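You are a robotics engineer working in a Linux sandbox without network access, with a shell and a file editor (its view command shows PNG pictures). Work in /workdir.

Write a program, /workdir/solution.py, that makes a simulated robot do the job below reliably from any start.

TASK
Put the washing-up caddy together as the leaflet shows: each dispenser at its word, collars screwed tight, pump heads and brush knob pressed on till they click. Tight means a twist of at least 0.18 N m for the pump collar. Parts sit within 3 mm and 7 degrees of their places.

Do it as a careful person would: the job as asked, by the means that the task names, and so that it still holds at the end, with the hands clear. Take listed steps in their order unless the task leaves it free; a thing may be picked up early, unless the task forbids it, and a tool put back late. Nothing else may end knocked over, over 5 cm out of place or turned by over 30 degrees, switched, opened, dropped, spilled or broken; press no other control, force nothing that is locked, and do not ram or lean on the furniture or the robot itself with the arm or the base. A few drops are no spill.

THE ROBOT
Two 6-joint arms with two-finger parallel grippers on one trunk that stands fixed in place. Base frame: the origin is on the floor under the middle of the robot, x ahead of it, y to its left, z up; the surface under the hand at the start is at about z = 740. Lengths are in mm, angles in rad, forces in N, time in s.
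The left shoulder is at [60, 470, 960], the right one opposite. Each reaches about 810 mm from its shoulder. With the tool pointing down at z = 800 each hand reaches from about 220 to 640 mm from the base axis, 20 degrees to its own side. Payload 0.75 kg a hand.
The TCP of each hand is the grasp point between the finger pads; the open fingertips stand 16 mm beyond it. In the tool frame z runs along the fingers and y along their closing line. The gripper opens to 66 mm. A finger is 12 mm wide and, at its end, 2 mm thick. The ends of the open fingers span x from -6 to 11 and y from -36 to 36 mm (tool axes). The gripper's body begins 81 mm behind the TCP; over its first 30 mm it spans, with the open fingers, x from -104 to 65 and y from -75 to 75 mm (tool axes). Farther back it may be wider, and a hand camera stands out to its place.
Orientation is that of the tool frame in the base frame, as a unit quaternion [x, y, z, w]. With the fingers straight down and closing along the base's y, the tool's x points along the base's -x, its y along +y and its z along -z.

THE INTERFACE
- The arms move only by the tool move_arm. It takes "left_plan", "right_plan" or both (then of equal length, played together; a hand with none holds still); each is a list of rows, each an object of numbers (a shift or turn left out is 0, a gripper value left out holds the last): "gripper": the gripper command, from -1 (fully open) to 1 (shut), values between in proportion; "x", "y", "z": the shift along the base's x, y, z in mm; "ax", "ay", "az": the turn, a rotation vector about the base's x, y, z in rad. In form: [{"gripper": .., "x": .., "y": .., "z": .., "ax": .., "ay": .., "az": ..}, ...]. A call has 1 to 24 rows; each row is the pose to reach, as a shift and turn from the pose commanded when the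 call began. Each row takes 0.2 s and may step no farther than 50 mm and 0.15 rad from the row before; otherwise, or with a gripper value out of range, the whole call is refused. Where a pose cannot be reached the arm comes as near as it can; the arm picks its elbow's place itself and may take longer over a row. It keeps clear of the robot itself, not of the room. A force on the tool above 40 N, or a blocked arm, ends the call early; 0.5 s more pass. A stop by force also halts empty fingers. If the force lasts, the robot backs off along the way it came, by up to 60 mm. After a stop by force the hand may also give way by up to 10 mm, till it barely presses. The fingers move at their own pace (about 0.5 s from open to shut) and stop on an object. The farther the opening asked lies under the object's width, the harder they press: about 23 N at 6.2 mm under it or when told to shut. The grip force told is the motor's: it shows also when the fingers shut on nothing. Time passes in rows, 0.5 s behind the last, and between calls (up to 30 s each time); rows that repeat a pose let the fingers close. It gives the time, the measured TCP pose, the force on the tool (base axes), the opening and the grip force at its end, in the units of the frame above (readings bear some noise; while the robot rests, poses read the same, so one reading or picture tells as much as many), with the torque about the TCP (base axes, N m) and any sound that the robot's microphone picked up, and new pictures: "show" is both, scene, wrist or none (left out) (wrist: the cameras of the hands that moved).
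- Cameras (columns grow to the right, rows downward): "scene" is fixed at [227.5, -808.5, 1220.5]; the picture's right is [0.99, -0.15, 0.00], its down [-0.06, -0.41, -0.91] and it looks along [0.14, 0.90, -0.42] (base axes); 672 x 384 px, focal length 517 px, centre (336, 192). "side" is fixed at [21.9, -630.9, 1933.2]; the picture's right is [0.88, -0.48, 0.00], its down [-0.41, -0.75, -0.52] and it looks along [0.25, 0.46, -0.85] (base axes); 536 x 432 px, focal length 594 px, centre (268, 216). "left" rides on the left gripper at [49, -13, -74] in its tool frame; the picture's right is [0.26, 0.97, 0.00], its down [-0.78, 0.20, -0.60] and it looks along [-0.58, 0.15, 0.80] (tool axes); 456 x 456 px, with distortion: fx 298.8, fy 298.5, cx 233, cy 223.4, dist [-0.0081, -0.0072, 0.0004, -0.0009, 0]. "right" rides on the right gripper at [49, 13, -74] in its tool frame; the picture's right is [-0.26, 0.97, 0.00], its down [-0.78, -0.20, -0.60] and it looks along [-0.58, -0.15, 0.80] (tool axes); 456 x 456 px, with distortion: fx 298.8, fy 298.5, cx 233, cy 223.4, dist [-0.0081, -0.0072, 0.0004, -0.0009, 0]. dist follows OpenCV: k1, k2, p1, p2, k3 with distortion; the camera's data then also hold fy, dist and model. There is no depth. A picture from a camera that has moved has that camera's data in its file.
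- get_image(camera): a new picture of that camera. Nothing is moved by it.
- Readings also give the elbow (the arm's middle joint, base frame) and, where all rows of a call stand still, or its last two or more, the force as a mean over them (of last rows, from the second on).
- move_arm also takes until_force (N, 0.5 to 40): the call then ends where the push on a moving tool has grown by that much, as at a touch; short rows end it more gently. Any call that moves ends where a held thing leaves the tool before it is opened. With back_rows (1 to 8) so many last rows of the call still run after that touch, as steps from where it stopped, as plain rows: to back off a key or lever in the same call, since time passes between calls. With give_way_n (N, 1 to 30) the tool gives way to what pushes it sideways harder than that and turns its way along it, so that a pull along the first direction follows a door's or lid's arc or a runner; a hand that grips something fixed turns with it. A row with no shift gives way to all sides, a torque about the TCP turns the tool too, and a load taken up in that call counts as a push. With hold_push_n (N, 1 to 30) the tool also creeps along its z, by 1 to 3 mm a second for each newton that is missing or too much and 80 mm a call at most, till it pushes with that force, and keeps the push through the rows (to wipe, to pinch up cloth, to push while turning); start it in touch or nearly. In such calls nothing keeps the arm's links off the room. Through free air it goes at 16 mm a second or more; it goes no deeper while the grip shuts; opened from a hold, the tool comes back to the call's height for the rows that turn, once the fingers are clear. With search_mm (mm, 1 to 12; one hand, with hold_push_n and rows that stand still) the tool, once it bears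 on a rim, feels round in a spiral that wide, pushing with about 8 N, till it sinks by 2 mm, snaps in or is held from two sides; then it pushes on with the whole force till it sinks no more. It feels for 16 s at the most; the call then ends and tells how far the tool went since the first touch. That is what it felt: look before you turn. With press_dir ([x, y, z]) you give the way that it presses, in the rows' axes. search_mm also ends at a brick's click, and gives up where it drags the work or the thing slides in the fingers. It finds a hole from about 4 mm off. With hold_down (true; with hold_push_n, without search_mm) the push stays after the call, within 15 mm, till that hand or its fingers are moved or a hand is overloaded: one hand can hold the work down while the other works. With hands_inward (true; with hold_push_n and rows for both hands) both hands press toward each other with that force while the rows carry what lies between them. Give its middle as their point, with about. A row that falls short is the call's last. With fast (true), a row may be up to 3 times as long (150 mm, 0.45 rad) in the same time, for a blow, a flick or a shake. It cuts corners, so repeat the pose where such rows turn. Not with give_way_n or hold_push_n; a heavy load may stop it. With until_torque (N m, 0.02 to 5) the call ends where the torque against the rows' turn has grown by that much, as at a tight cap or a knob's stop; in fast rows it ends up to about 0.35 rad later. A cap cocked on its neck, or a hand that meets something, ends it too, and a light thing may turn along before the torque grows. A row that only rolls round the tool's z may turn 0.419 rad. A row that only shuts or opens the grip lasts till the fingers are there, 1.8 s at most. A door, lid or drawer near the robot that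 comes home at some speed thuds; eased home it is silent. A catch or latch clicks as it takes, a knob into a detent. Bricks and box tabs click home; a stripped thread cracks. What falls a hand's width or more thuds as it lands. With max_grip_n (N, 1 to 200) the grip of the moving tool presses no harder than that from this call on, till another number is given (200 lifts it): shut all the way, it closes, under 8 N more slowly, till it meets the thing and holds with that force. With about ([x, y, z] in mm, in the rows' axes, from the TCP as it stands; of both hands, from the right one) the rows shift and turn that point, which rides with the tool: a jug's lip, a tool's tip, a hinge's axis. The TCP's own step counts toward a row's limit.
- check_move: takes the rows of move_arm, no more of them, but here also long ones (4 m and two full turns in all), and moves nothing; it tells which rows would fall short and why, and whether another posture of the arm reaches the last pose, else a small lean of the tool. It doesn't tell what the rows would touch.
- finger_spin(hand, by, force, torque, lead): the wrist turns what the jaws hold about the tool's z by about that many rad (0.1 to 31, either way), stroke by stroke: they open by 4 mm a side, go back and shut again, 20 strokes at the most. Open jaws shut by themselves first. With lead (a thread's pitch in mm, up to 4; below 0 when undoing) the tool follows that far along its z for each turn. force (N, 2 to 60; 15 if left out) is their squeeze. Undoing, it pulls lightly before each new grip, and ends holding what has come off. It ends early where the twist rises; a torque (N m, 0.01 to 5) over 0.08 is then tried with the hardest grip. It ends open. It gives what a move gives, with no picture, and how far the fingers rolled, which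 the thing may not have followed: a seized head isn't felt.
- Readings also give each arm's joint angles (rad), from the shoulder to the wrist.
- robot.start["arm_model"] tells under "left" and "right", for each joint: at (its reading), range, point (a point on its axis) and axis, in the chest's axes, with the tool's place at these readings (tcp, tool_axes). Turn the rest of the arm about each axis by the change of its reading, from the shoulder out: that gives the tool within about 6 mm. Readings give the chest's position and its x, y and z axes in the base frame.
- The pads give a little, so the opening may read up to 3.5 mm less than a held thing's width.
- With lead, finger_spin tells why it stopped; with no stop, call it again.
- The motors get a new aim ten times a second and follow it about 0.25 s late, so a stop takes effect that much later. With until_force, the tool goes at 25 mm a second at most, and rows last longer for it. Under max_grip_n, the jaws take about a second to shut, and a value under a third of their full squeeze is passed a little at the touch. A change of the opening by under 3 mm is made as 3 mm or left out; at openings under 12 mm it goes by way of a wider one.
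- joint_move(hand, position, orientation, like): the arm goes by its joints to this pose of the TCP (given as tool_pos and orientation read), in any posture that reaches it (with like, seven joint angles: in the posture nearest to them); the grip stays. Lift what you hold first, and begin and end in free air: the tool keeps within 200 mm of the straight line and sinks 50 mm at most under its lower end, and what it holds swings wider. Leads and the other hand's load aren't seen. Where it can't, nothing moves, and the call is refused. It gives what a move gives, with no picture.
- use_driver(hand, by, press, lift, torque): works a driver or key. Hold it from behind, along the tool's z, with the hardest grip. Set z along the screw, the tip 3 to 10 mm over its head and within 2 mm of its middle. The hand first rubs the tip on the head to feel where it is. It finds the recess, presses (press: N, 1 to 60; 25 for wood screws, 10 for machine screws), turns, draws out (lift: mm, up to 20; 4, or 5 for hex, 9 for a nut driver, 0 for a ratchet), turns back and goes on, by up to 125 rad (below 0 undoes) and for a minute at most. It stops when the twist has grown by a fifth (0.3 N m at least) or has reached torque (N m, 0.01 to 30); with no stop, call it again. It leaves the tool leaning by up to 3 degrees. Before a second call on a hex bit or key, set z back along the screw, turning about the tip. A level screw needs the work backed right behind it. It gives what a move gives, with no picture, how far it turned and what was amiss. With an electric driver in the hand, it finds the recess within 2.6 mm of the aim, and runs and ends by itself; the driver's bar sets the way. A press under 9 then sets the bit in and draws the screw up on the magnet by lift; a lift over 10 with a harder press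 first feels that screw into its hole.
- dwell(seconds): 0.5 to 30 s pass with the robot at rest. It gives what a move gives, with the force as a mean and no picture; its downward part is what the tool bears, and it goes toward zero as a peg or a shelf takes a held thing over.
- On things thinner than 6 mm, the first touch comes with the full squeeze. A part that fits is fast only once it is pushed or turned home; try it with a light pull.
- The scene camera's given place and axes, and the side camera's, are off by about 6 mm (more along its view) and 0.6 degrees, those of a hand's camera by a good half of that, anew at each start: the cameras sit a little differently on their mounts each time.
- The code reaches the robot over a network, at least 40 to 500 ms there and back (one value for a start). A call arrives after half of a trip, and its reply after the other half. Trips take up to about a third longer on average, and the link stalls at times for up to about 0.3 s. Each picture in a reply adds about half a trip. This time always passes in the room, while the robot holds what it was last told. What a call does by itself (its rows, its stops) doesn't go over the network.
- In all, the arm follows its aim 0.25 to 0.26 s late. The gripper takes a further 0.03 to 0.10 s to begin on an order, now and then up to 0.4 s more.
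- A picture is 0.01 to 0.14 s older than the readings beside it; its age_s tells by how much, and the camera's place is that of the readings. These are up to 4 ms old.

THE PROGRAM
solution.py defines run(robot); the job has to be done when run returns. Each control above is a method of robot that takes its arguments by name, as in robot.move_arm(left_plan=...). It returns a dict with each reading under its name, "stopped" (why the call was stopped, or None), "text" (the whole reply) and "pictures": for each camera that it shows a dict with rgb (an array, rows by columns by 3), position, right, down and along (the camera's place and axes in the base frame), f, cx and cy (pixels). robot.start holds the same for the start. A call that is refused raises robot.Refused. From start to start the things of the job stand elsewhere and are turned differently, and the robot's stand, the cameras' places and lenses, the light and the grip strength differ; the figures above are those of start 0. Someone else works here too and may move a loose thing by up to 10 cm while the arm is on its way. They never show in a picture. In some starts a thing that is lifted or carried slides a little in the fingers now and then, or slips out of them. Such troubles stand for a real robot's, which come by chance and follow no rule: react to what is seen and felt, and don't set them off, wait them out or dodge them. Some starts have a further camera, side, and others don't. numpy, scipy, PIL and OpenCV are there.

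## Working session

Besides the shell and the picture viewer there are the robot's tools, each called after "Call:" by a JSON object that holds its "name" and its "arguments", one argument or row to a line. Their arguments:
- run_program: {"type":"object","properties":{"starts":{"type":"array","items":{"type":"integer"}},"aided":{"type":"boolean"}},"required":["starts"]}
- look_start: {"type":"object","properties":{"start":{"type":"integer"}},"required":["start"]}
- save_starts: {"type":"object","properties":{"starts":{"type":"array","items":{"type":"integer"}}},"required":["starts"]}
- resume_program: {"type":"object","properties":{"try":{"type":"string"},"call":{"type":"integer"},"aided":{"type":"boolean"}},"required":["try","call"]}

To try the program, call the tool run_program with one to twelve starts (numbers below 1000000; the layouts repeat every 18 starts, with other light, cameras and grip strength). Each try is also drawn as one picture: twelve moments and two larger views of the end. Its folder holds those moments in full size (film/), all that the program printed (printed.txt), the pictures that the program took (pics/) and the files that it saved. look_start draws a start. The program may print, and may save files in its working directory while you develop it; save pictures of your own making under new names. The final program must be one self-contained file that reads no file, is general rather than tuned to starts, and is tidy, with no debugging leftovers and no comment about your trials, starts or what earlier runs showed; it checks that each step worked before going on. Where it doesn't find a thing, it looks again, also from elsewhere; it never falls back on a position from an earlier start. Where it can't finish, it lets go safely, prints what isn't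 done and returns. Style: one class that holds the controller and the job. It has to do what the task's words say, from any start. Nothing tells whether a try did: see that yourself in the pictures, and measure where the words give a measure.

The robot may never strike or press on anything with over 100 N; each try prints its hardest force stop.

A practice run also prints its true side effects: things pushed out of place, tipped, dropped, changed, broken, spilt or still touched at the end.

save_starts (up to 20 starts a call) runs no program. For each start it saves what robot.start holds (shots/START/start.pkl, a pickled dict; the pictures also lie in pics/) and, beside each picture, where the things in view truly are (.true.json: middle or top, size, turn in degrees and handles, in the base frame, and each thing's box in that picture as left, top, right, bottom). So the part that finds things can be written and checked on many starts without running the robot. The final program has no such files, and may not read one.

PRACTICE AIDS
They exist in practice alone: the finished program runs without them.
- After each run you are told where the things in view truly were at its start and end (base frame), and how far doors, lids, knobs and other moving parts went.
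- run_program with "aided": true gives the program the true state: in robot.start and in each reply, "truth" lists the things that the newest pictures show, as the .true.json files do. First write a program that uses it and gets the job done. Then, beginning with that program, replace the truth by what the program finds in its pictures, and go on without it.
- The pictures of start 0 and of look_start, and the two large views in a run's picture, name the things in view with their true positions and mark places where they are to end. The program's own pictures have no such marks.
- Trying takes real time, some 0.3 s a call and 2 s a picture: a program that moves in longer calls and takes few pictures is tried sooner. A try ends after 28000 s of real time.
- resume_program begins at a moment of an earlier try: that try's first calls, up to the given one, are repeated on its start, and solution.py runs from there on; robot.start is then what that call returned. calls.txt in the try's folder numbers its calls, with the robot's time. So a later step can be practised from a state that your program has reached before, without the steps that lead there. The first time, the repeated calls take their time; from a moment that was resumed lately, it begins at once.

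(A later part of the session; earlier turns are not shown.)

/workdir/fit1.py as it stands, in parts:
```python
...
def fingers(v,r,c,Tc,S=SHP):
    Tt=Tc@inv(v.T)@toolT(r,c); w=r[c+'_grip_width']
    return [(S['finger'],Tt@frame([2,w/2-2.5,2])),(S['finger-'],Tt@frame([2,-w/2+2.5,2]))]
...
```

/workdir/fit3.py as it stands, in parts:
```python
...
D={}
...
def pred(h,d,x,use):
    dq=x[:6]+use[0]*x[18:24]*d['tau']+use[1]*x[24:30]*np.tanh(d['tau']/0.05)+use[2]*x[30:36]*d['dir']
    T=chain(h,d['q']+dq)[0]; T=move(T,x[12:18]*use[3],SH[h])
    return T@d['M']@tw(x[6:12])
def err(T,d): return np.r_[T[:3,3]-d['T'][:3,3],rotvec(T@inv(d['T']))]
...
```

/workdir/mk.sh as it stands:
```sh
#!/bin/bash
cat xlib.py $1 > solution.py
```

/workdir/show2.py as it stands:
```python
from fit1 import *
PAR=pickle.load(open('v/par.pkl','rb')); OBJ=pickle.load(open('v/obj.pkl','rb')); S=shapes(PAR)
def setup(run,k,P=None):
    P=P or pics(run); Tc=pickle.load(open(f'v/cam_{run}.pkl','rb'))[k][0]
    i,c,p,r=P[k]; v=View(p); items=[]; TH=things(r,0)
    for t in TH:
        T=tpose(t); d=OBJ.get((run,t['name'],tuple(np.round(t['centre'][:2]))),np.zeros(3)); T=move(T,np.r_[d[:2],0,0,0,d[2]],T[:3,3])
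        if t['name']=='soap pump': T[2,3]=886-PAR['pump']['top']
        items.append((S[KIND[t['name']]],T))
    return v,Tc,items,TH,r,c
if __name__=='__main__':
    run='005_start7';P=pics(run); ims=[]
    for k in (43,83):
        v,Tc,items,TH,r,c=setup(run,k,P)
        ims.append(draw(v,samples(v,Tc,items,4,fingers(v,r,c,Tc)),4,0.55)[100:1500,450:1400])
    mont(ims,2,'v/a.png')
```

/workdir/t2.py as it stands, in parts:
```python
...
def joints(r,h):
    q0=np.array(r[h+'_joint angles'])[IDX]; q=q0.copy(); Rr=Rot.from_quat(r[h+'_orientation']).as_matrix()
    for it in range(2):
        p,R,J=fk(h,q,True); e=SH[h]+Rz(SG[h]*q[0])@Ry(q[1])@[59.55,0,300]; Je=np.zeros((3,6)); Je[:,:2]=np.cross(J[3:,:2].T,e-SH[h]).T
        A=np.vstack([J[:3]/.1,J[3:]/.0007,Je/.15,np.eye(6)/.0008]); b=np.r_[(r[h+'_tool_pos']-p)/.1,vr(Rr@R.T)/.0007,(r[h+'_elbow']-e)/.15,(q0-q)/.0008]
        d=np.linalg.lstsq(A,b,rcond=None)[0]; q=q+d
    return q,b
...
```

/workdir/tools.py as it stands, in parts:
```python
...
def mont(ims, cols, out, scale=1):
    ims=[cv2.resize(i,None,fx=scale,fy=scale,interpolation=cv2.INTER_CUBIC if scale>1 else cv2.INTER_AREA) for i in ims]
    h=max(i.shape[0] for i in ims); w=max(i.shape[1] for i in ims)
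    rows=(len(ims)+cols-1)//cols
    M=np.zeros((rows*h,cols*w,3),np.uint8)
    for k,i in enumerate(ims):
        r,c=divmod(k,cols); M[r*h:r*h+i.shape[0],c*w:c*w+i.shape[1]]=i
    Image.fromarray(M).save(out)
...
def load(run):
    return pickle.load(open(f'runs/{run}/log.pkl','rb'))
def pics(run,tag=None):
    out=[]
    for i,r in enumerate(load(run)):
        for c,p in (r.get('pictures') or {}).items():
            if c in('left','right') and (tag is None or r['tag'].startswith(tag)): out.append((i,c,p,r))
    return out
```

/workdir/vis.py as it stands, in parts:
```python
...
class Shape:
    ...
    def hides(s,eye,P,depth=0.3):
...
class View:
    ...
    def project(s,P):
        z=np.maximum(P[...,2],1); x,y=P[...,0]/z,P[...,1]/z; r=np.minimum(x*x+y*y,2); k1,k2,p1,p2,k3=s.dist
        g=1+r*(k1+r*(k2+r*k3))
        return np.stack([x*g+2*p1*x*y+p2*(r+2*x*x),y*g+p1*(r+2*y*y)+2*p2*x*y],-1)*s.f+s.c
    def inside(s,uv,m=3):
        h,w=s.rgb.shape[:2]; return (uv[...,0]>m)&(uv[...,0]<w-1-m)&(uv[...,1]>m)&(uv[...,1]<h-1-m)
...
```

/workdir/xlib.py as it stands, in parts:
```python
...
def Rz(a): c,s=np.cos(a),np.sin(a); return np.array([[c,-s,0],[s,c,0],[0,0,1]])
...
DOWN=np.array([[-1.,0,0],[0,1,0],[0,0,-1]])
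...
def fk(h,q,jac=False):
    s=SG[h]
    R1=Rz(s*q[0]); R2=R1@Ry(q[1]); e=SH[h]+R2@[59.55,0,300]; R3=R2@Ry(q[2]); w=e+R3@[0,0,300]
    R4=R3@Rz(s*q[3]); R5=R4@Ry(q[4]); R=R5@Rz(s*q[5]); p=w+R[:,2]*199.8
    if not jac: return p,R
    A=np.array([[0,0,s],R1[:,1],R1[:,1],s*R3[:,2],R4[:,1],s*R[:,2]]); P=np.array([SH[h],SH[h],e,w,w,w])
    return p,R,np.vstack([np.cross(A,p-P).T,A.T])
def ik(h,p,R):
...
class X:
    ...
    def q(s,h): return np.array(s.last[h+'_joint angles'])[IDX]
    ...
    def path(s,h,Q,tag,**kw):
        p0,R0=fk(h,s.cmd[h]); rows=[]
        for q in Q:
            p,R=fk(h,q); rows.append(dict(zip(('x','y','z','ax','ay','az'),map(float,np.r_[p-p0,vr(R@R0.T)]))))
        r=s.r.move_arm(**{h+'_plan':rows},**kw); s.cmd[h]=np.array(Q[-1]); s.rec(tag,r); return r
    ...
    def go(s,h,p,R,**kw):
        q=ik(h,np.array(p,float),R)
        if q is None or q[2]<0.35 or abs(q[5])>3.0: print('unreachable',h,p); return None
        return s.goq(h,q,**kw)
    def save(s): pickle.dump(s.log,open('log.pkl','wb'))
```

View /workdir/v/a.png

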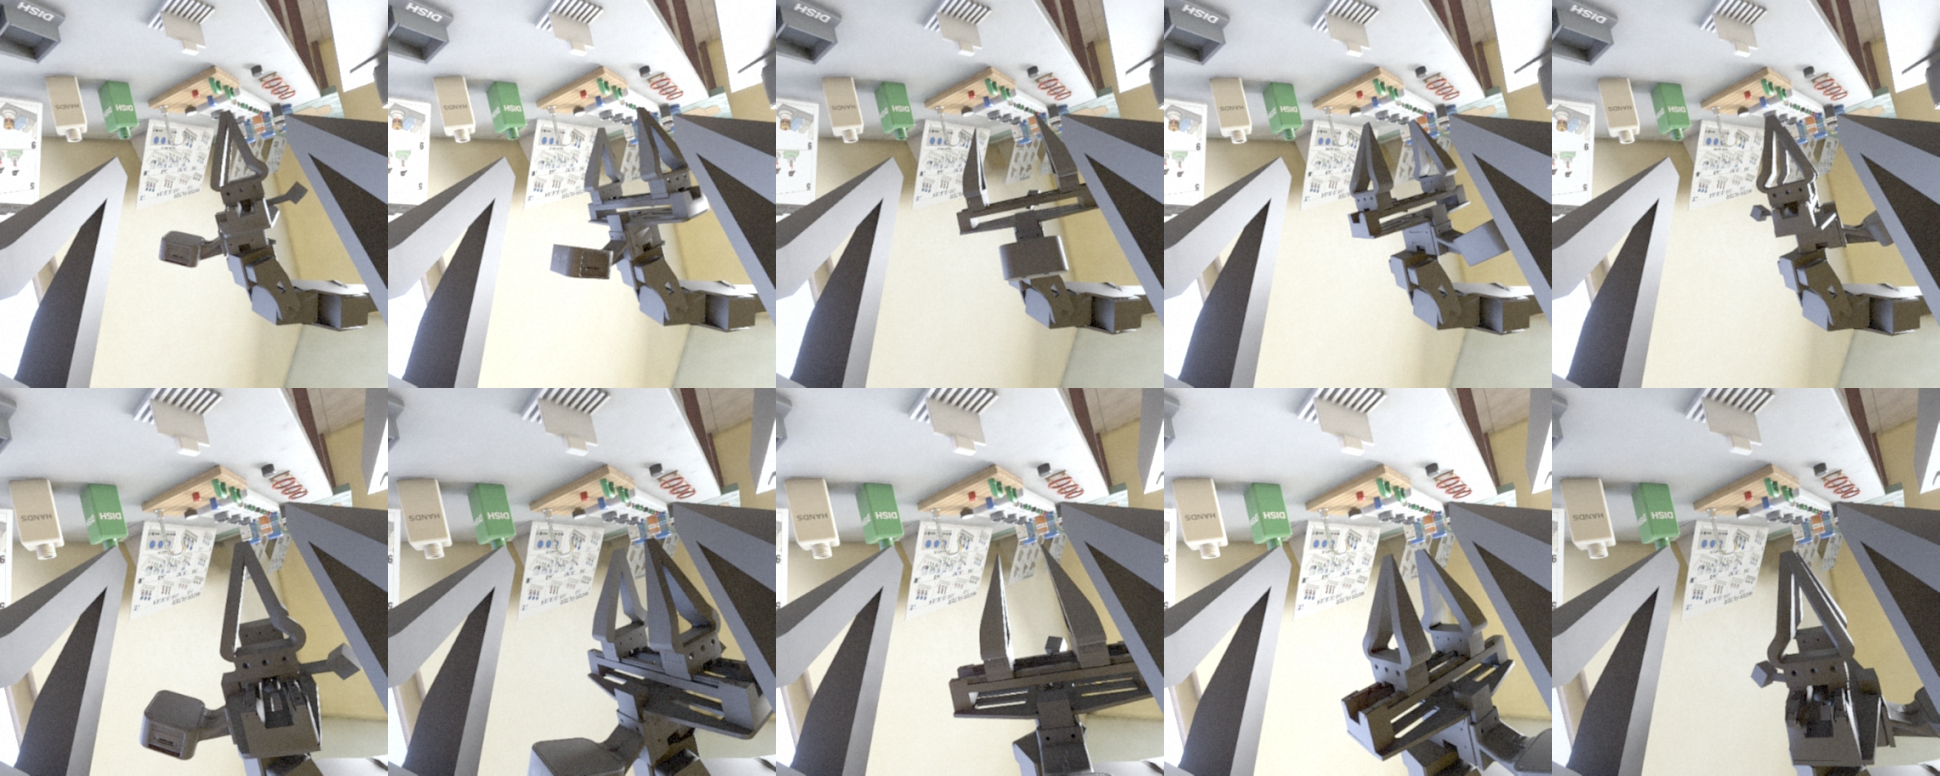

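```bash
cd /workdir && cat > e6.py <<'E'
def run(robot):
    x=X(robot)
    u=np.array([.015,.04,-.03,.02,-.025,.025])
    R=Rz(-0.7)@DOWN; p=np.array([480,120,930.])
    x.go('left',p,R,grip=1,tag='a'); q=x.cmd['left'].copy()
    prof=[1,1,.75,.5,.3,.15,.05,0,0]
    for k in range(10): x.path('left',[q-u*f for f in prof],'same')
    for k in range(10): x.path('left',[q-u*f for f in prof]+[q]*8,'long')
    for k in range(24):
        t=ik('left',p+[0.2*k,0,0],R); x.path('left',[t-u*f for f in prof],'x')
    for k in range(12):
        x.path('left',[ik('left',p+[0,0,z],R) for z in(15,25,25,20,15,10,6,3,1,0)],'vert')
    for k in range(30):
        x.path('left',[ik('left',p+[0,0.5*k,0],R)],'y')
    for k in range(12):
        t=q.copy(); t[4]+=0.004*(1+k%3); x.path('left',[t,q],'pulse')
    x.save()
E
./mk.sh e6.py
```

```text
(no output)
```

Call:
{"name": "run_program", "arguments": {
  "starts": [3]
}}

```text
start 3: the program ran to its end; ended at 193 s after 99 calls; force stops 0; side effects: none; picture: runs/009_start3/film.png
truly, at the start (base frame, mm): caddy base middle [483.0, -90.0, 760.0], turned -90.0 degrees; dish soap dispenser middle [565.0, 224.0, 794.0], turned 16.0 degrees; soap pump middle [446.0, -373.0, 819.0], turned -73.0 degrees; hand soap dispenser middle [594.0, 131.0, 794.0], turned 32.0 degrees; soap pump middle [503.0, -356.0, 819.0], turned -73.0 degrees; drain grid middle [349.0, 170.0, 768.0], turned -163.0 degrees; pumice block middle [615.0, -71.0, 767.0], turned -158.0 degrees; laundry soap bar middle [597.0, -307.0, 767.0], turned 67.0 degrees; brush dish middle [326.0, -244.0, 752.0], turned -126.0 degrees; brush head middle [353.0, -367.0, 764.0], turned 85.0 degrees; pump collar middle [369.0, 26.0, 748.0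], turned 18.0 degrees; pump head middle [388.0, -98.0, 750.0], turned -48.0 degrees; pump collar middle [329.0, -63.0, 748.0], turned -18.0 degrees; pump head middle [300.0, -121.0, 750.0], turned -75.0 degrees; brush knob middle [595.0, -218.0, 756.0], turned 102.0 degrees; pump block middle [475.0, -365.0, 776.0], turned -73.0 degrees
truly, at the end (base frame, mm): caddy base middle [483.0, -90.0, 760.0], turned -90.0 degrees; dish soap dispenser middle [565.0, 224.0, 794.0], turned 16.0 degrees; soap pump middle [446.0, -373.0, 819.0], turned -73.0 degrees; hand soap dispenser middle [594.0, 131.0, 794.0], turned 32.0 degrees; soap pump middle [503.0, -356.0, 819.0], turned -73.0 degrees; drain grid middle [349.0, 170.0, 768.0], turned -163.0 degrees; pumice block middle [615.0, -71.0, 767.0], turned -158.0 degrees; laundry soap bar middle [597.0, -307.0, 767.0], turned 67.0 degrees; brush dish middle [326.0, -244.0, 752.0], turned -126.0 degrees; brush head middle [353.0, -367.0, 764.0], turned 85.0 degrees; pump collar middle [369.0, 26.0, 748.0], turned 18.0 degrees; pump head middle [388.0, -98.0, 750.0], turned -48.0 degrees; pump collar middle [329.0, -63.0, 748.0], turned -18.0 degrees; pump head middle [300.0, -121.0, 750.0], turned -75.0 degrees; brush knob middle [595.0, -218.0, 756.0], turned 102.0 degrees; filter spout middle [546.0, 376.0, 812.0], turned -90.0 degrees
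```

```bash
cd /workdir && cat > t3.py <<'E'
from t2 import *
np.set_printoptions(precision=1)
L=load('009_start3'); out={}
for r in L[2:]:
        q=joints(r,'left')[0]; out.setdefault(r['tag'],[]).append(np.r_[(q-r['cmd']['left'])*1e3,r['left_tool_pos']-fk('left',r['cmd']['left'])[0]])
for k,v in out.items(): print(k,np.std(v,0)); print(np.array(v).T)
E
python3 t3.py
```

```text
same [1.2 2.4 3.2 2.1 3.  1.8 0.6 0.6 0.6]
[[ -8.1  -9.1  -9.3  -8.  -10.4  -8.4 -10.8  -8.7 -10.3  -6.7]
 [ -8.9  -2.2  -3.   -3.5  -9.6  -6.4  -7.5  -6.7  -7.5  -7.6]
 [ 11.1   3.2   5.4   6.1  11.6  11.6  12.8   9.6  10.8  12.9]
 [ 17.1  12.6  15.3  13.3  16.7  15.6  15.9   9.9  15.7  15.4]
 [  8.8  19.   14.6  15.9  10.2  10.   14.   10.2  14.3  13.5]
 [ -7.5  -7.1 -12.8 -10.7  -9.7 -12.3  -9.8 -10.   -7.6  -9.2]
 [ -2.4  -1.9  -1.9  -2.2  -1.9  -2.4  -2.4  -1.3  -2.3  -3.7]
 [  3.2   4.7   4.1   4.1   4.5   3.9   5.4   4.7   5.    3.8]
 [  1.6   0.3   0.1   0.1   1.8   0.    0.4   0.8   1.    0.4]]
long [0.9 2.2 3.3 2.  2.9 2.5 0.3 0.3 0.5]
[[ -7.9 -10.6  -8.8  -8.7  -9.1  -9.  -10.5 -10.   -8.8 -10.9]
 [ -6.6  -6.8  -2.8 -10.5  -6.2  -9.3  -5.8  -9.5  -4.9  -7.4]
 [  9.4  10.3   4.4  14.3   7.6  16.4  10.4  13.9   9.1  11. ]
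 [ 13.6  15.7  14.3  14.5  11.5  16.   16.1  15.9  13.   19.4]
 [ 12.    9.8  16.4   7.8  15.1   7.1  13.   10.5  14.1  11.3]
 [ -5.4  -7.8  -9.3  -7.8  -7.9  -6.1 -13.5  -9.4 -11.6 -11.8]
 [ -2.2  -1.3  -1.9  -2.3  -1.8  -2.5  -2.   -2.3  -2.   -2.1]
 [  3.9   4.5   4.1   4.2   5.    4.2   4.7   4.8   4.6   4.4]
 [  0.8   0.7   0.3   1.5   1.2   0.2   0.1   1.   -0.1   0.8]]
x [1.1 2.9 5.3 1.6 4.7 3.  0.4 0.4 0.7]
[[-10.2 -10.5  -8.5  -9.1 -10.1  -9.5  -8.3  -9.2 -10.6 -11.2  -7.5  -9.4  -9.6  -9.1  -7.  -10.2 -11.3  -8.3 -10.3  -8.8  -9.6  -9.3  -8.6  -8.7]
 [ -4.2 -10.4  -7.1  -9.4 -10.4  -5.9 -10.6 -13.2  -7.9  -5.9 -10.2 -10.4  -8.9  -9.9 -12.9  -6.4  -7.   -4.4  -4.7  -5.2  -4.5  -3.2  -2.8  -5.9]
 [  7.4  16.4   7.5  12.9  16.8  10.7  18.5  15.7  12.7   9.   13.8  21.   15.3  17.5  24.3  10.7  11.    5.6   6.6   8.9   8.1   6.5   2.4   7.4]
 [ 15.7  17.2  13.   14.5  13.5  13.3  13.7  15.3  15.6  14.9  10.2  15.4  15.2  15.4  11.9  17.3  17.7  14.1  15.4  13.7  13.5  13.9  14.1  14.3]
 [ 15.7   6.9  15.7   9.    8.3  13.9   8.3   8.4  11.4  14.9   5.4   3.1  12.9   5.8   4.7   9.8  10.9  15.7  16.7  12.9  17.7  16.6  21.8  16. ]
 [ -9.5 -14.3  -7.4 -12.4 -12.8 -10.  -12.7  -8.2 -14.4 -11.9  -4.9  -6.9 -12.6  -8.   -3.4 -12.6  -9.8 -12.3  -8.9  -5.6 -11.7  -6.1 -11.7  -7.5]
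 [ -2.   -2.   -2.1  -2.   -2.   -2.1  -2.8  -2.2  -1.9  -1.6  -1.5  -2.3  -3.   -2.4  -3.5  -1.7  -1.6  -2.2  -1.8  -1.9  -2.3  -2.   -2.5  -2.4]
 [  4.7   4.6   4.4   4.3   5.3   5.    4.7   4.4   5.1   5.5   3.8   4.6   5.3   4.4   4.7   4.1   4.7   4.    4.8   4.3   5.2   4.6   4.4   4.4]
 [  0.1   0.8   1.6   1.3   0.7  -0.    0.3   2.6   0.6   0.7   1.4  -0.6   0.4   0.3  -0.2   0.4   0.6   0.8   0.6   0.2   0.1  -0.1   0.8   1.1]]
vert [0.1 1.5 5.7 1.  3.7 0.1 0.4 0.3 1.5]
[[ -6.3  -6.2  -6.3  -6.4  -6.4  -6.3  -6.4  -6.7  -6.3  -6.5  -6.5  -6.4]
 [ 11.   10.6   9.9   9.8   9.1   9.1   8.5   7.6   7.3   7.1   6.7   6.5]
 [-13.6  -7.2   6.7  -0.5  -5.6  -5.9  -6.9  -3.7  -5.6   4.2   3.5   2.8]
 [ 14.   13.4  14.9  15.2  15.9  15.9  15.9  15.9  15.7  16.7  16.8  16.8]
 [ 19.2  16.    5.8   9.4  12.5  12.5  14.5  11.4  12.4   7.9   7.8   8.2]
 [ -4.6  -4.6  -4.8  -4.8  -4.8  -4.7  -4.8  -4.9  -4.7  -4.9  -4.9  -4.8]
 [ -0.6  -1.1  -1.9  -1.3  -1.   -1.   -1.1  -1.   -1.   -1.9  -1.8  -1.8]
 [  1.3   1.8   2.2   1.7   1.3   1.2   1.4   1.5   1.2   1.9   1.8   1.7]
 [ -2.   -3.7  -7.4  -5.2  -3.3  -3.2  -2.5  -3.   -2.3  -5.1  -4.6  -4.3]]
y [1.1 5.7 3.  0.3 1.7 0.9 0.4 0.5 2.6]
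[[ -6.9  -5.7  -5.5  -4.8  -4.1  -3.4  -2.4  -3.1  -2.1  -1.4  -2.9  -2.8  -3.2  -2.7  -3.8  -3.2  -2.9  -3.8  -3.2  -2.6  -4.1  -4.1  -3.5  -4.4  -3.9  -3.5  -3.4  -2.8  -2.2  -2.7]
 [  6.    7.5   8.5  10.1  11.7  13.3  14.9  15.5  16.3  17.8  19.6  20.3  21.5  22.8  21.1  22.5  23.7  20.7  21.8  23.2  21.7  23.   24.   21.7  23.1  23.6  24.3  25.6  26.8  24.7]
 [  3.9   1.4   3.1   0.8  -1.7  -4.5   1.2   2.6   0.6  -2.2   1.1  -0.7   2.4  -0.1   3.    0.1  -2.5   1.8  -0.2  -3.    2.6  -0.4  -2.7   0.7  -1.8  -3.5  -4.1  -6.9  -9.1  -3.6]
 [ 17.4  16.9  17.   17.2  17.2  17.2  16.7  17.3  16.6  16.6  17.5  18.1  16.9  17.1  17.5  17.4  17.4  17.1  17.   17.   17.3  17.3  17.1  17.7  17.6  17.3  16.8  16.8  17.   16.8]
 [  7.5   8.7   8.    8.4   9.4  10.9   7.4   7.1   8.    9.6   7.4   8.3   6.5   7.8   7.7   9.2  10.6   8.6   9.   10.5   7.7   9.3  10.    9.3  10.8  11.7  10.8  12.2  13.5  11.1]
 [ -5.1  -4.1  -3.7  -4.   -3.3  -2.6  -3.2  -4.2  -3.3  -2.6  -4.1  -3.7  -4.   -3.5  -4.7  -4.   -4.4  -5.5  -4.8  -4.2  -5.2  -4.9  -5.1  -6.2  -5.6  -5.1  -5.6  -4.9  -4.3  -4.7]
 [ -1.8  -1.9  -2.2  -2.2  -2.2  -2.3  -3.   -3.1  -3.1  -3.2  -3.1  -3.1  -3.1  -3.1  -3.2  -3.2  -3.1  -3.1  -3.1  -3.1  -3.   -2.8  -2.8  -2.9  -2.9  -2.8  -2.6  -2.6  -2.7  -2.9]
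 [  1.7   1.2   1.3   0.8   0.3  -0.1  -0.1   0.2  -0.2  -0.6   0.1  -0.3   0.4   0.    0.7   0.3   0.    0.7   0.3  -0.1   0.8   0.6   0.2   0.7   0.4   0.2   0.1  -0.3  -0.7  -0.1]
 [ -4.4  -4.5  -5.5  -5.7  -5.8  -5.8  -8.4  -9.2  -9.1  -9.1 -10.9 -10.8 -12.3 -12.2 -12.2 -12.1 -11.9 -11.7 -11.6 -11.5 -12.4 -12.2 -12.1 -11.8 -11.8 -11.6 -11.8 -11.7 -11.6 -12.2]]
pulse [0.3 3.  4.3 0.4 3.3 0.5 0.4 0.2 0.9]
[[ -5.6  -6.2  -6.1  -6.   -6.2  -6.2  -6.5  -6.6  -6.4  -6.3  -6.4  -6.5]
 [-10.3  -5.6  -0.9  -0.6  -0.3  -0.4  -0.5  -0.2  -0.1  -0.6  -0.4  -0.5]
 [ 17.4   9.8   3.2   1.1   1.2   5.9   3.7   4.8   4.6   5.9   8.2   8.3]
 [ 16.5  17.7  16.7  16.8  17.7  17.2  17.3  17.5  17.3  17.   16.9  16.8]
 [  3.6  11.   14.1  16.2  14.3  12.2  10.2   8.2  12.8  10.6   9.    7.9]
 [ -8.6  -9.   -8.9  -8.7  -8.9  -7.8  -9.1  -8.1  -8.   -7.9  -8.   -8. ]
 [ -3.2  -3.3  -2.7  -2.8  -2.5  -2.9  -2.1  -2.   -2.7  -2.6  -2.7  -2.5]
 [  2.4   2.5   2.2   2.1   1.8   2.2   1.8   1.7   2.2   2.1   2.3   2.2]
 [  0.4   0.2  -0.4   0.   -0.2  -1.5  -0.8  -1.3  -1.3  -1.4  -2.2  -2.2]]
```

```bash
cd /workdir && cat > fit7.py <<'E'
from fit3 import *
pr=np.r_[[.05]*6,[3,3,5],[.005]*3,[20]*3,[.02]*3,[.002,.002,.002,.02,.02,.001],[.004]*6,[.004]*6]
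use=(0,0,1,1); MT={}
for (run,h),ds in D.items():
    W=[np.linalg.cholesky(np.linalg.inv(d['C']+np.diag(np.r_[[.3]*3,[.001]*3]**2))).T for d in ds]
    f=lambda x:np.r_[np.concatenate([w@err(pred(h,d,x*pr,use),d) for d,w in zip(ds,W)]),x]
    s=least_squares(f,np.zeros(36),loss='soft_l1'); x=s.x*pr
    M=np.mean([d['M'] for d in ds],0); MT[run,h]=M@tw(x[6:12]); print(run,h,M[:3,3],MT[run,h][:3,3],np.sqrt(np.diag(np.linalg.inv(s.jac.T@s.jac)))[6:9]*pr[6:9])
print(M.round(4).tolist())
pickle.dump(MT,open('v/mount.pkl','wb'))
ims=[]
for side in(1,-1):
  for (run,h),M in MT.items():
    P=pics(run); i,c,p,r=P[2 if h=='left' else 8]; v=View(p); w=r[h+'_grip_width']
    X,Z=np.meshgrid(np.arange(-25,35,0.25),np.arange(25,-65,-0.25))
    uv=v.project(app(inv(M),np.stack([X,X*0+side*w/2,Z],-1))).astype(np.float32)
    im=cv2.remap((255*(v.rgb/255)**0.5).astype(np.uint8),uv,None,cv2.INTER_CUBIC)
    for x in range(-20,35,10): cv2.line(im,((x+25)*4,0),((x+25)*4,360),(255,0,0) if x==0 else (0,200,200),1)
    for z in range(20,-65,-10): cv2.line(im,(0,(25-z)*4),(240,(25-z)*4),(255,0,0) if z==0 else (0,200,200),1)
    ims.append(im)
mont(ims,8,'v/a.png')
E
python3 fit7.py
```

```text
005_start7 left [ 47.72 -12.03 -73.32] [ 48.87 -13.34 -76.7 ] [0.33 0.56 0.64]
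005_start7 right [ 48.61  13.54 -74.36] [ 45.59  13.9  -73.26] [0.35 0.45 0.46]
005_start12 left [ 49.45 -13.41 -73.7 ] [ 51.14 -16.9  -73.71] [0.35 0.54 0.56]
005_start12 right [ 48.55  12.42 -74.25] [ 47.28   8.17 -69.82] [0.35 0.51 0.49]
005_start17 left [ 48.71 -13.99 -73.52] [ 50.09 -14.62 -79.23] [0.38 0.78 0.8 ]
005_start17 right [ 48.12  12.56 -74.31] [ 42.7   13.05 -68.56] [0.38 0.74 0.76]
005_start8 left [ 49.19 -13.93 -73.53] [ 42.04 -12.86 -68.11] [0.39 0.71 0.74]
005_start8 right [ 48.11  12.35 -74.36] [ 47.63  10.84 -73.  ] [0.32 0.47 0.49]
[[-0.2561, -0.7744, -0.5785, 48.1122], [0.9666, -0.2057, -0.1526, 12.3479], [-0.0008, -0.5983, 0.8013, -74.361], [0.0, 0.0, 0.0, 1.0]]
```

View /workdir/v/a.png

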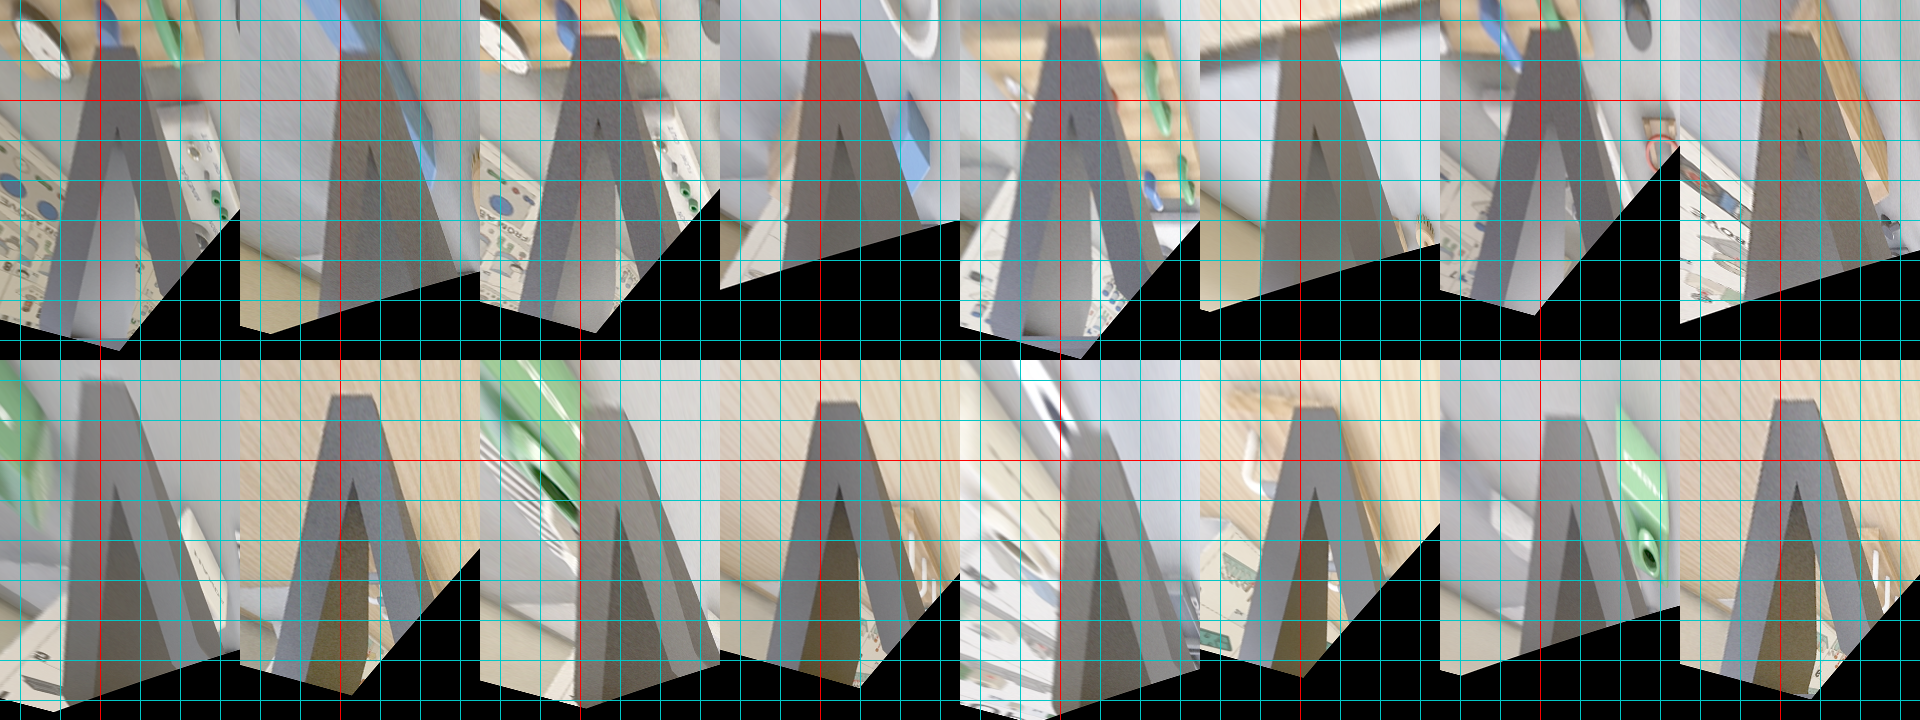

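```bash
cd /workdir && cat > t3.py <<'E'
from show2 import *
def crop(run,k,name,local,half,z=5,gam=0.6):
    v,Tc,items,TH,r,c=setup(run,k,PP[run])
    best=None
    for t,(sh,T) in zip(TH,items):
        if t['name']==name:
            C=app(inv(Tc)@T,local); uv=v.project(C)
            if C[2]>0 and v.inside(uv,30) and(best is None or C[2]<best[0]): best=(C[2],uv,T)
    if best is None: return
    d,uv,T=best
    F=fingers(v,r,c,Tc); P=app(T,[local])
    if any(s.hides(app(inv(Tf),Tc[:3,3]),app(inv(Tf),P))[0] for s,Tf in F): return
    h=half*300/d; s=190/h
    M=np.array([[s,0,190-uv[0]*s],[0,s,190-uv[1]*s]])
    return d,cv2.warpAffine((255*(v.rgb/255)**gam).astype(np.uint8),M,(380,380),flags=cv2.INTER_CUBIC)
PP={run:pics(run) for run in ['005_start7','005_start12','005_start17','005_start8']}
ims=[]
for name,loc,half in [('caddy base',[-75,-20,30],45),('caddy base',[95,0,15],50),('soap pump',[0,0,-5],45),('pump collar',[0,0,10],25),('hand soap dispenser',[0,0,98],35)]:
    out=[]
    for run in PP:
        CAM=pickle.load(open(f'v/cam_{run}.pkl','rb'))
        out+=sorted([o for o in(crop(run,k,name,loc,half) for k in CAM if PP[run][k][3]['tag']==name or name=='soap pump' and 'pump' in PP[run][k][3]['tag']) if o],key=lambda o:o[0])[:2]
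    ims+=[o[1] for o in sorted(out,key=lambda o:o[0])[:5]]
mont(ims,5,'v/a.png')
E
python3 t3.py
```

```text
(no output)
```

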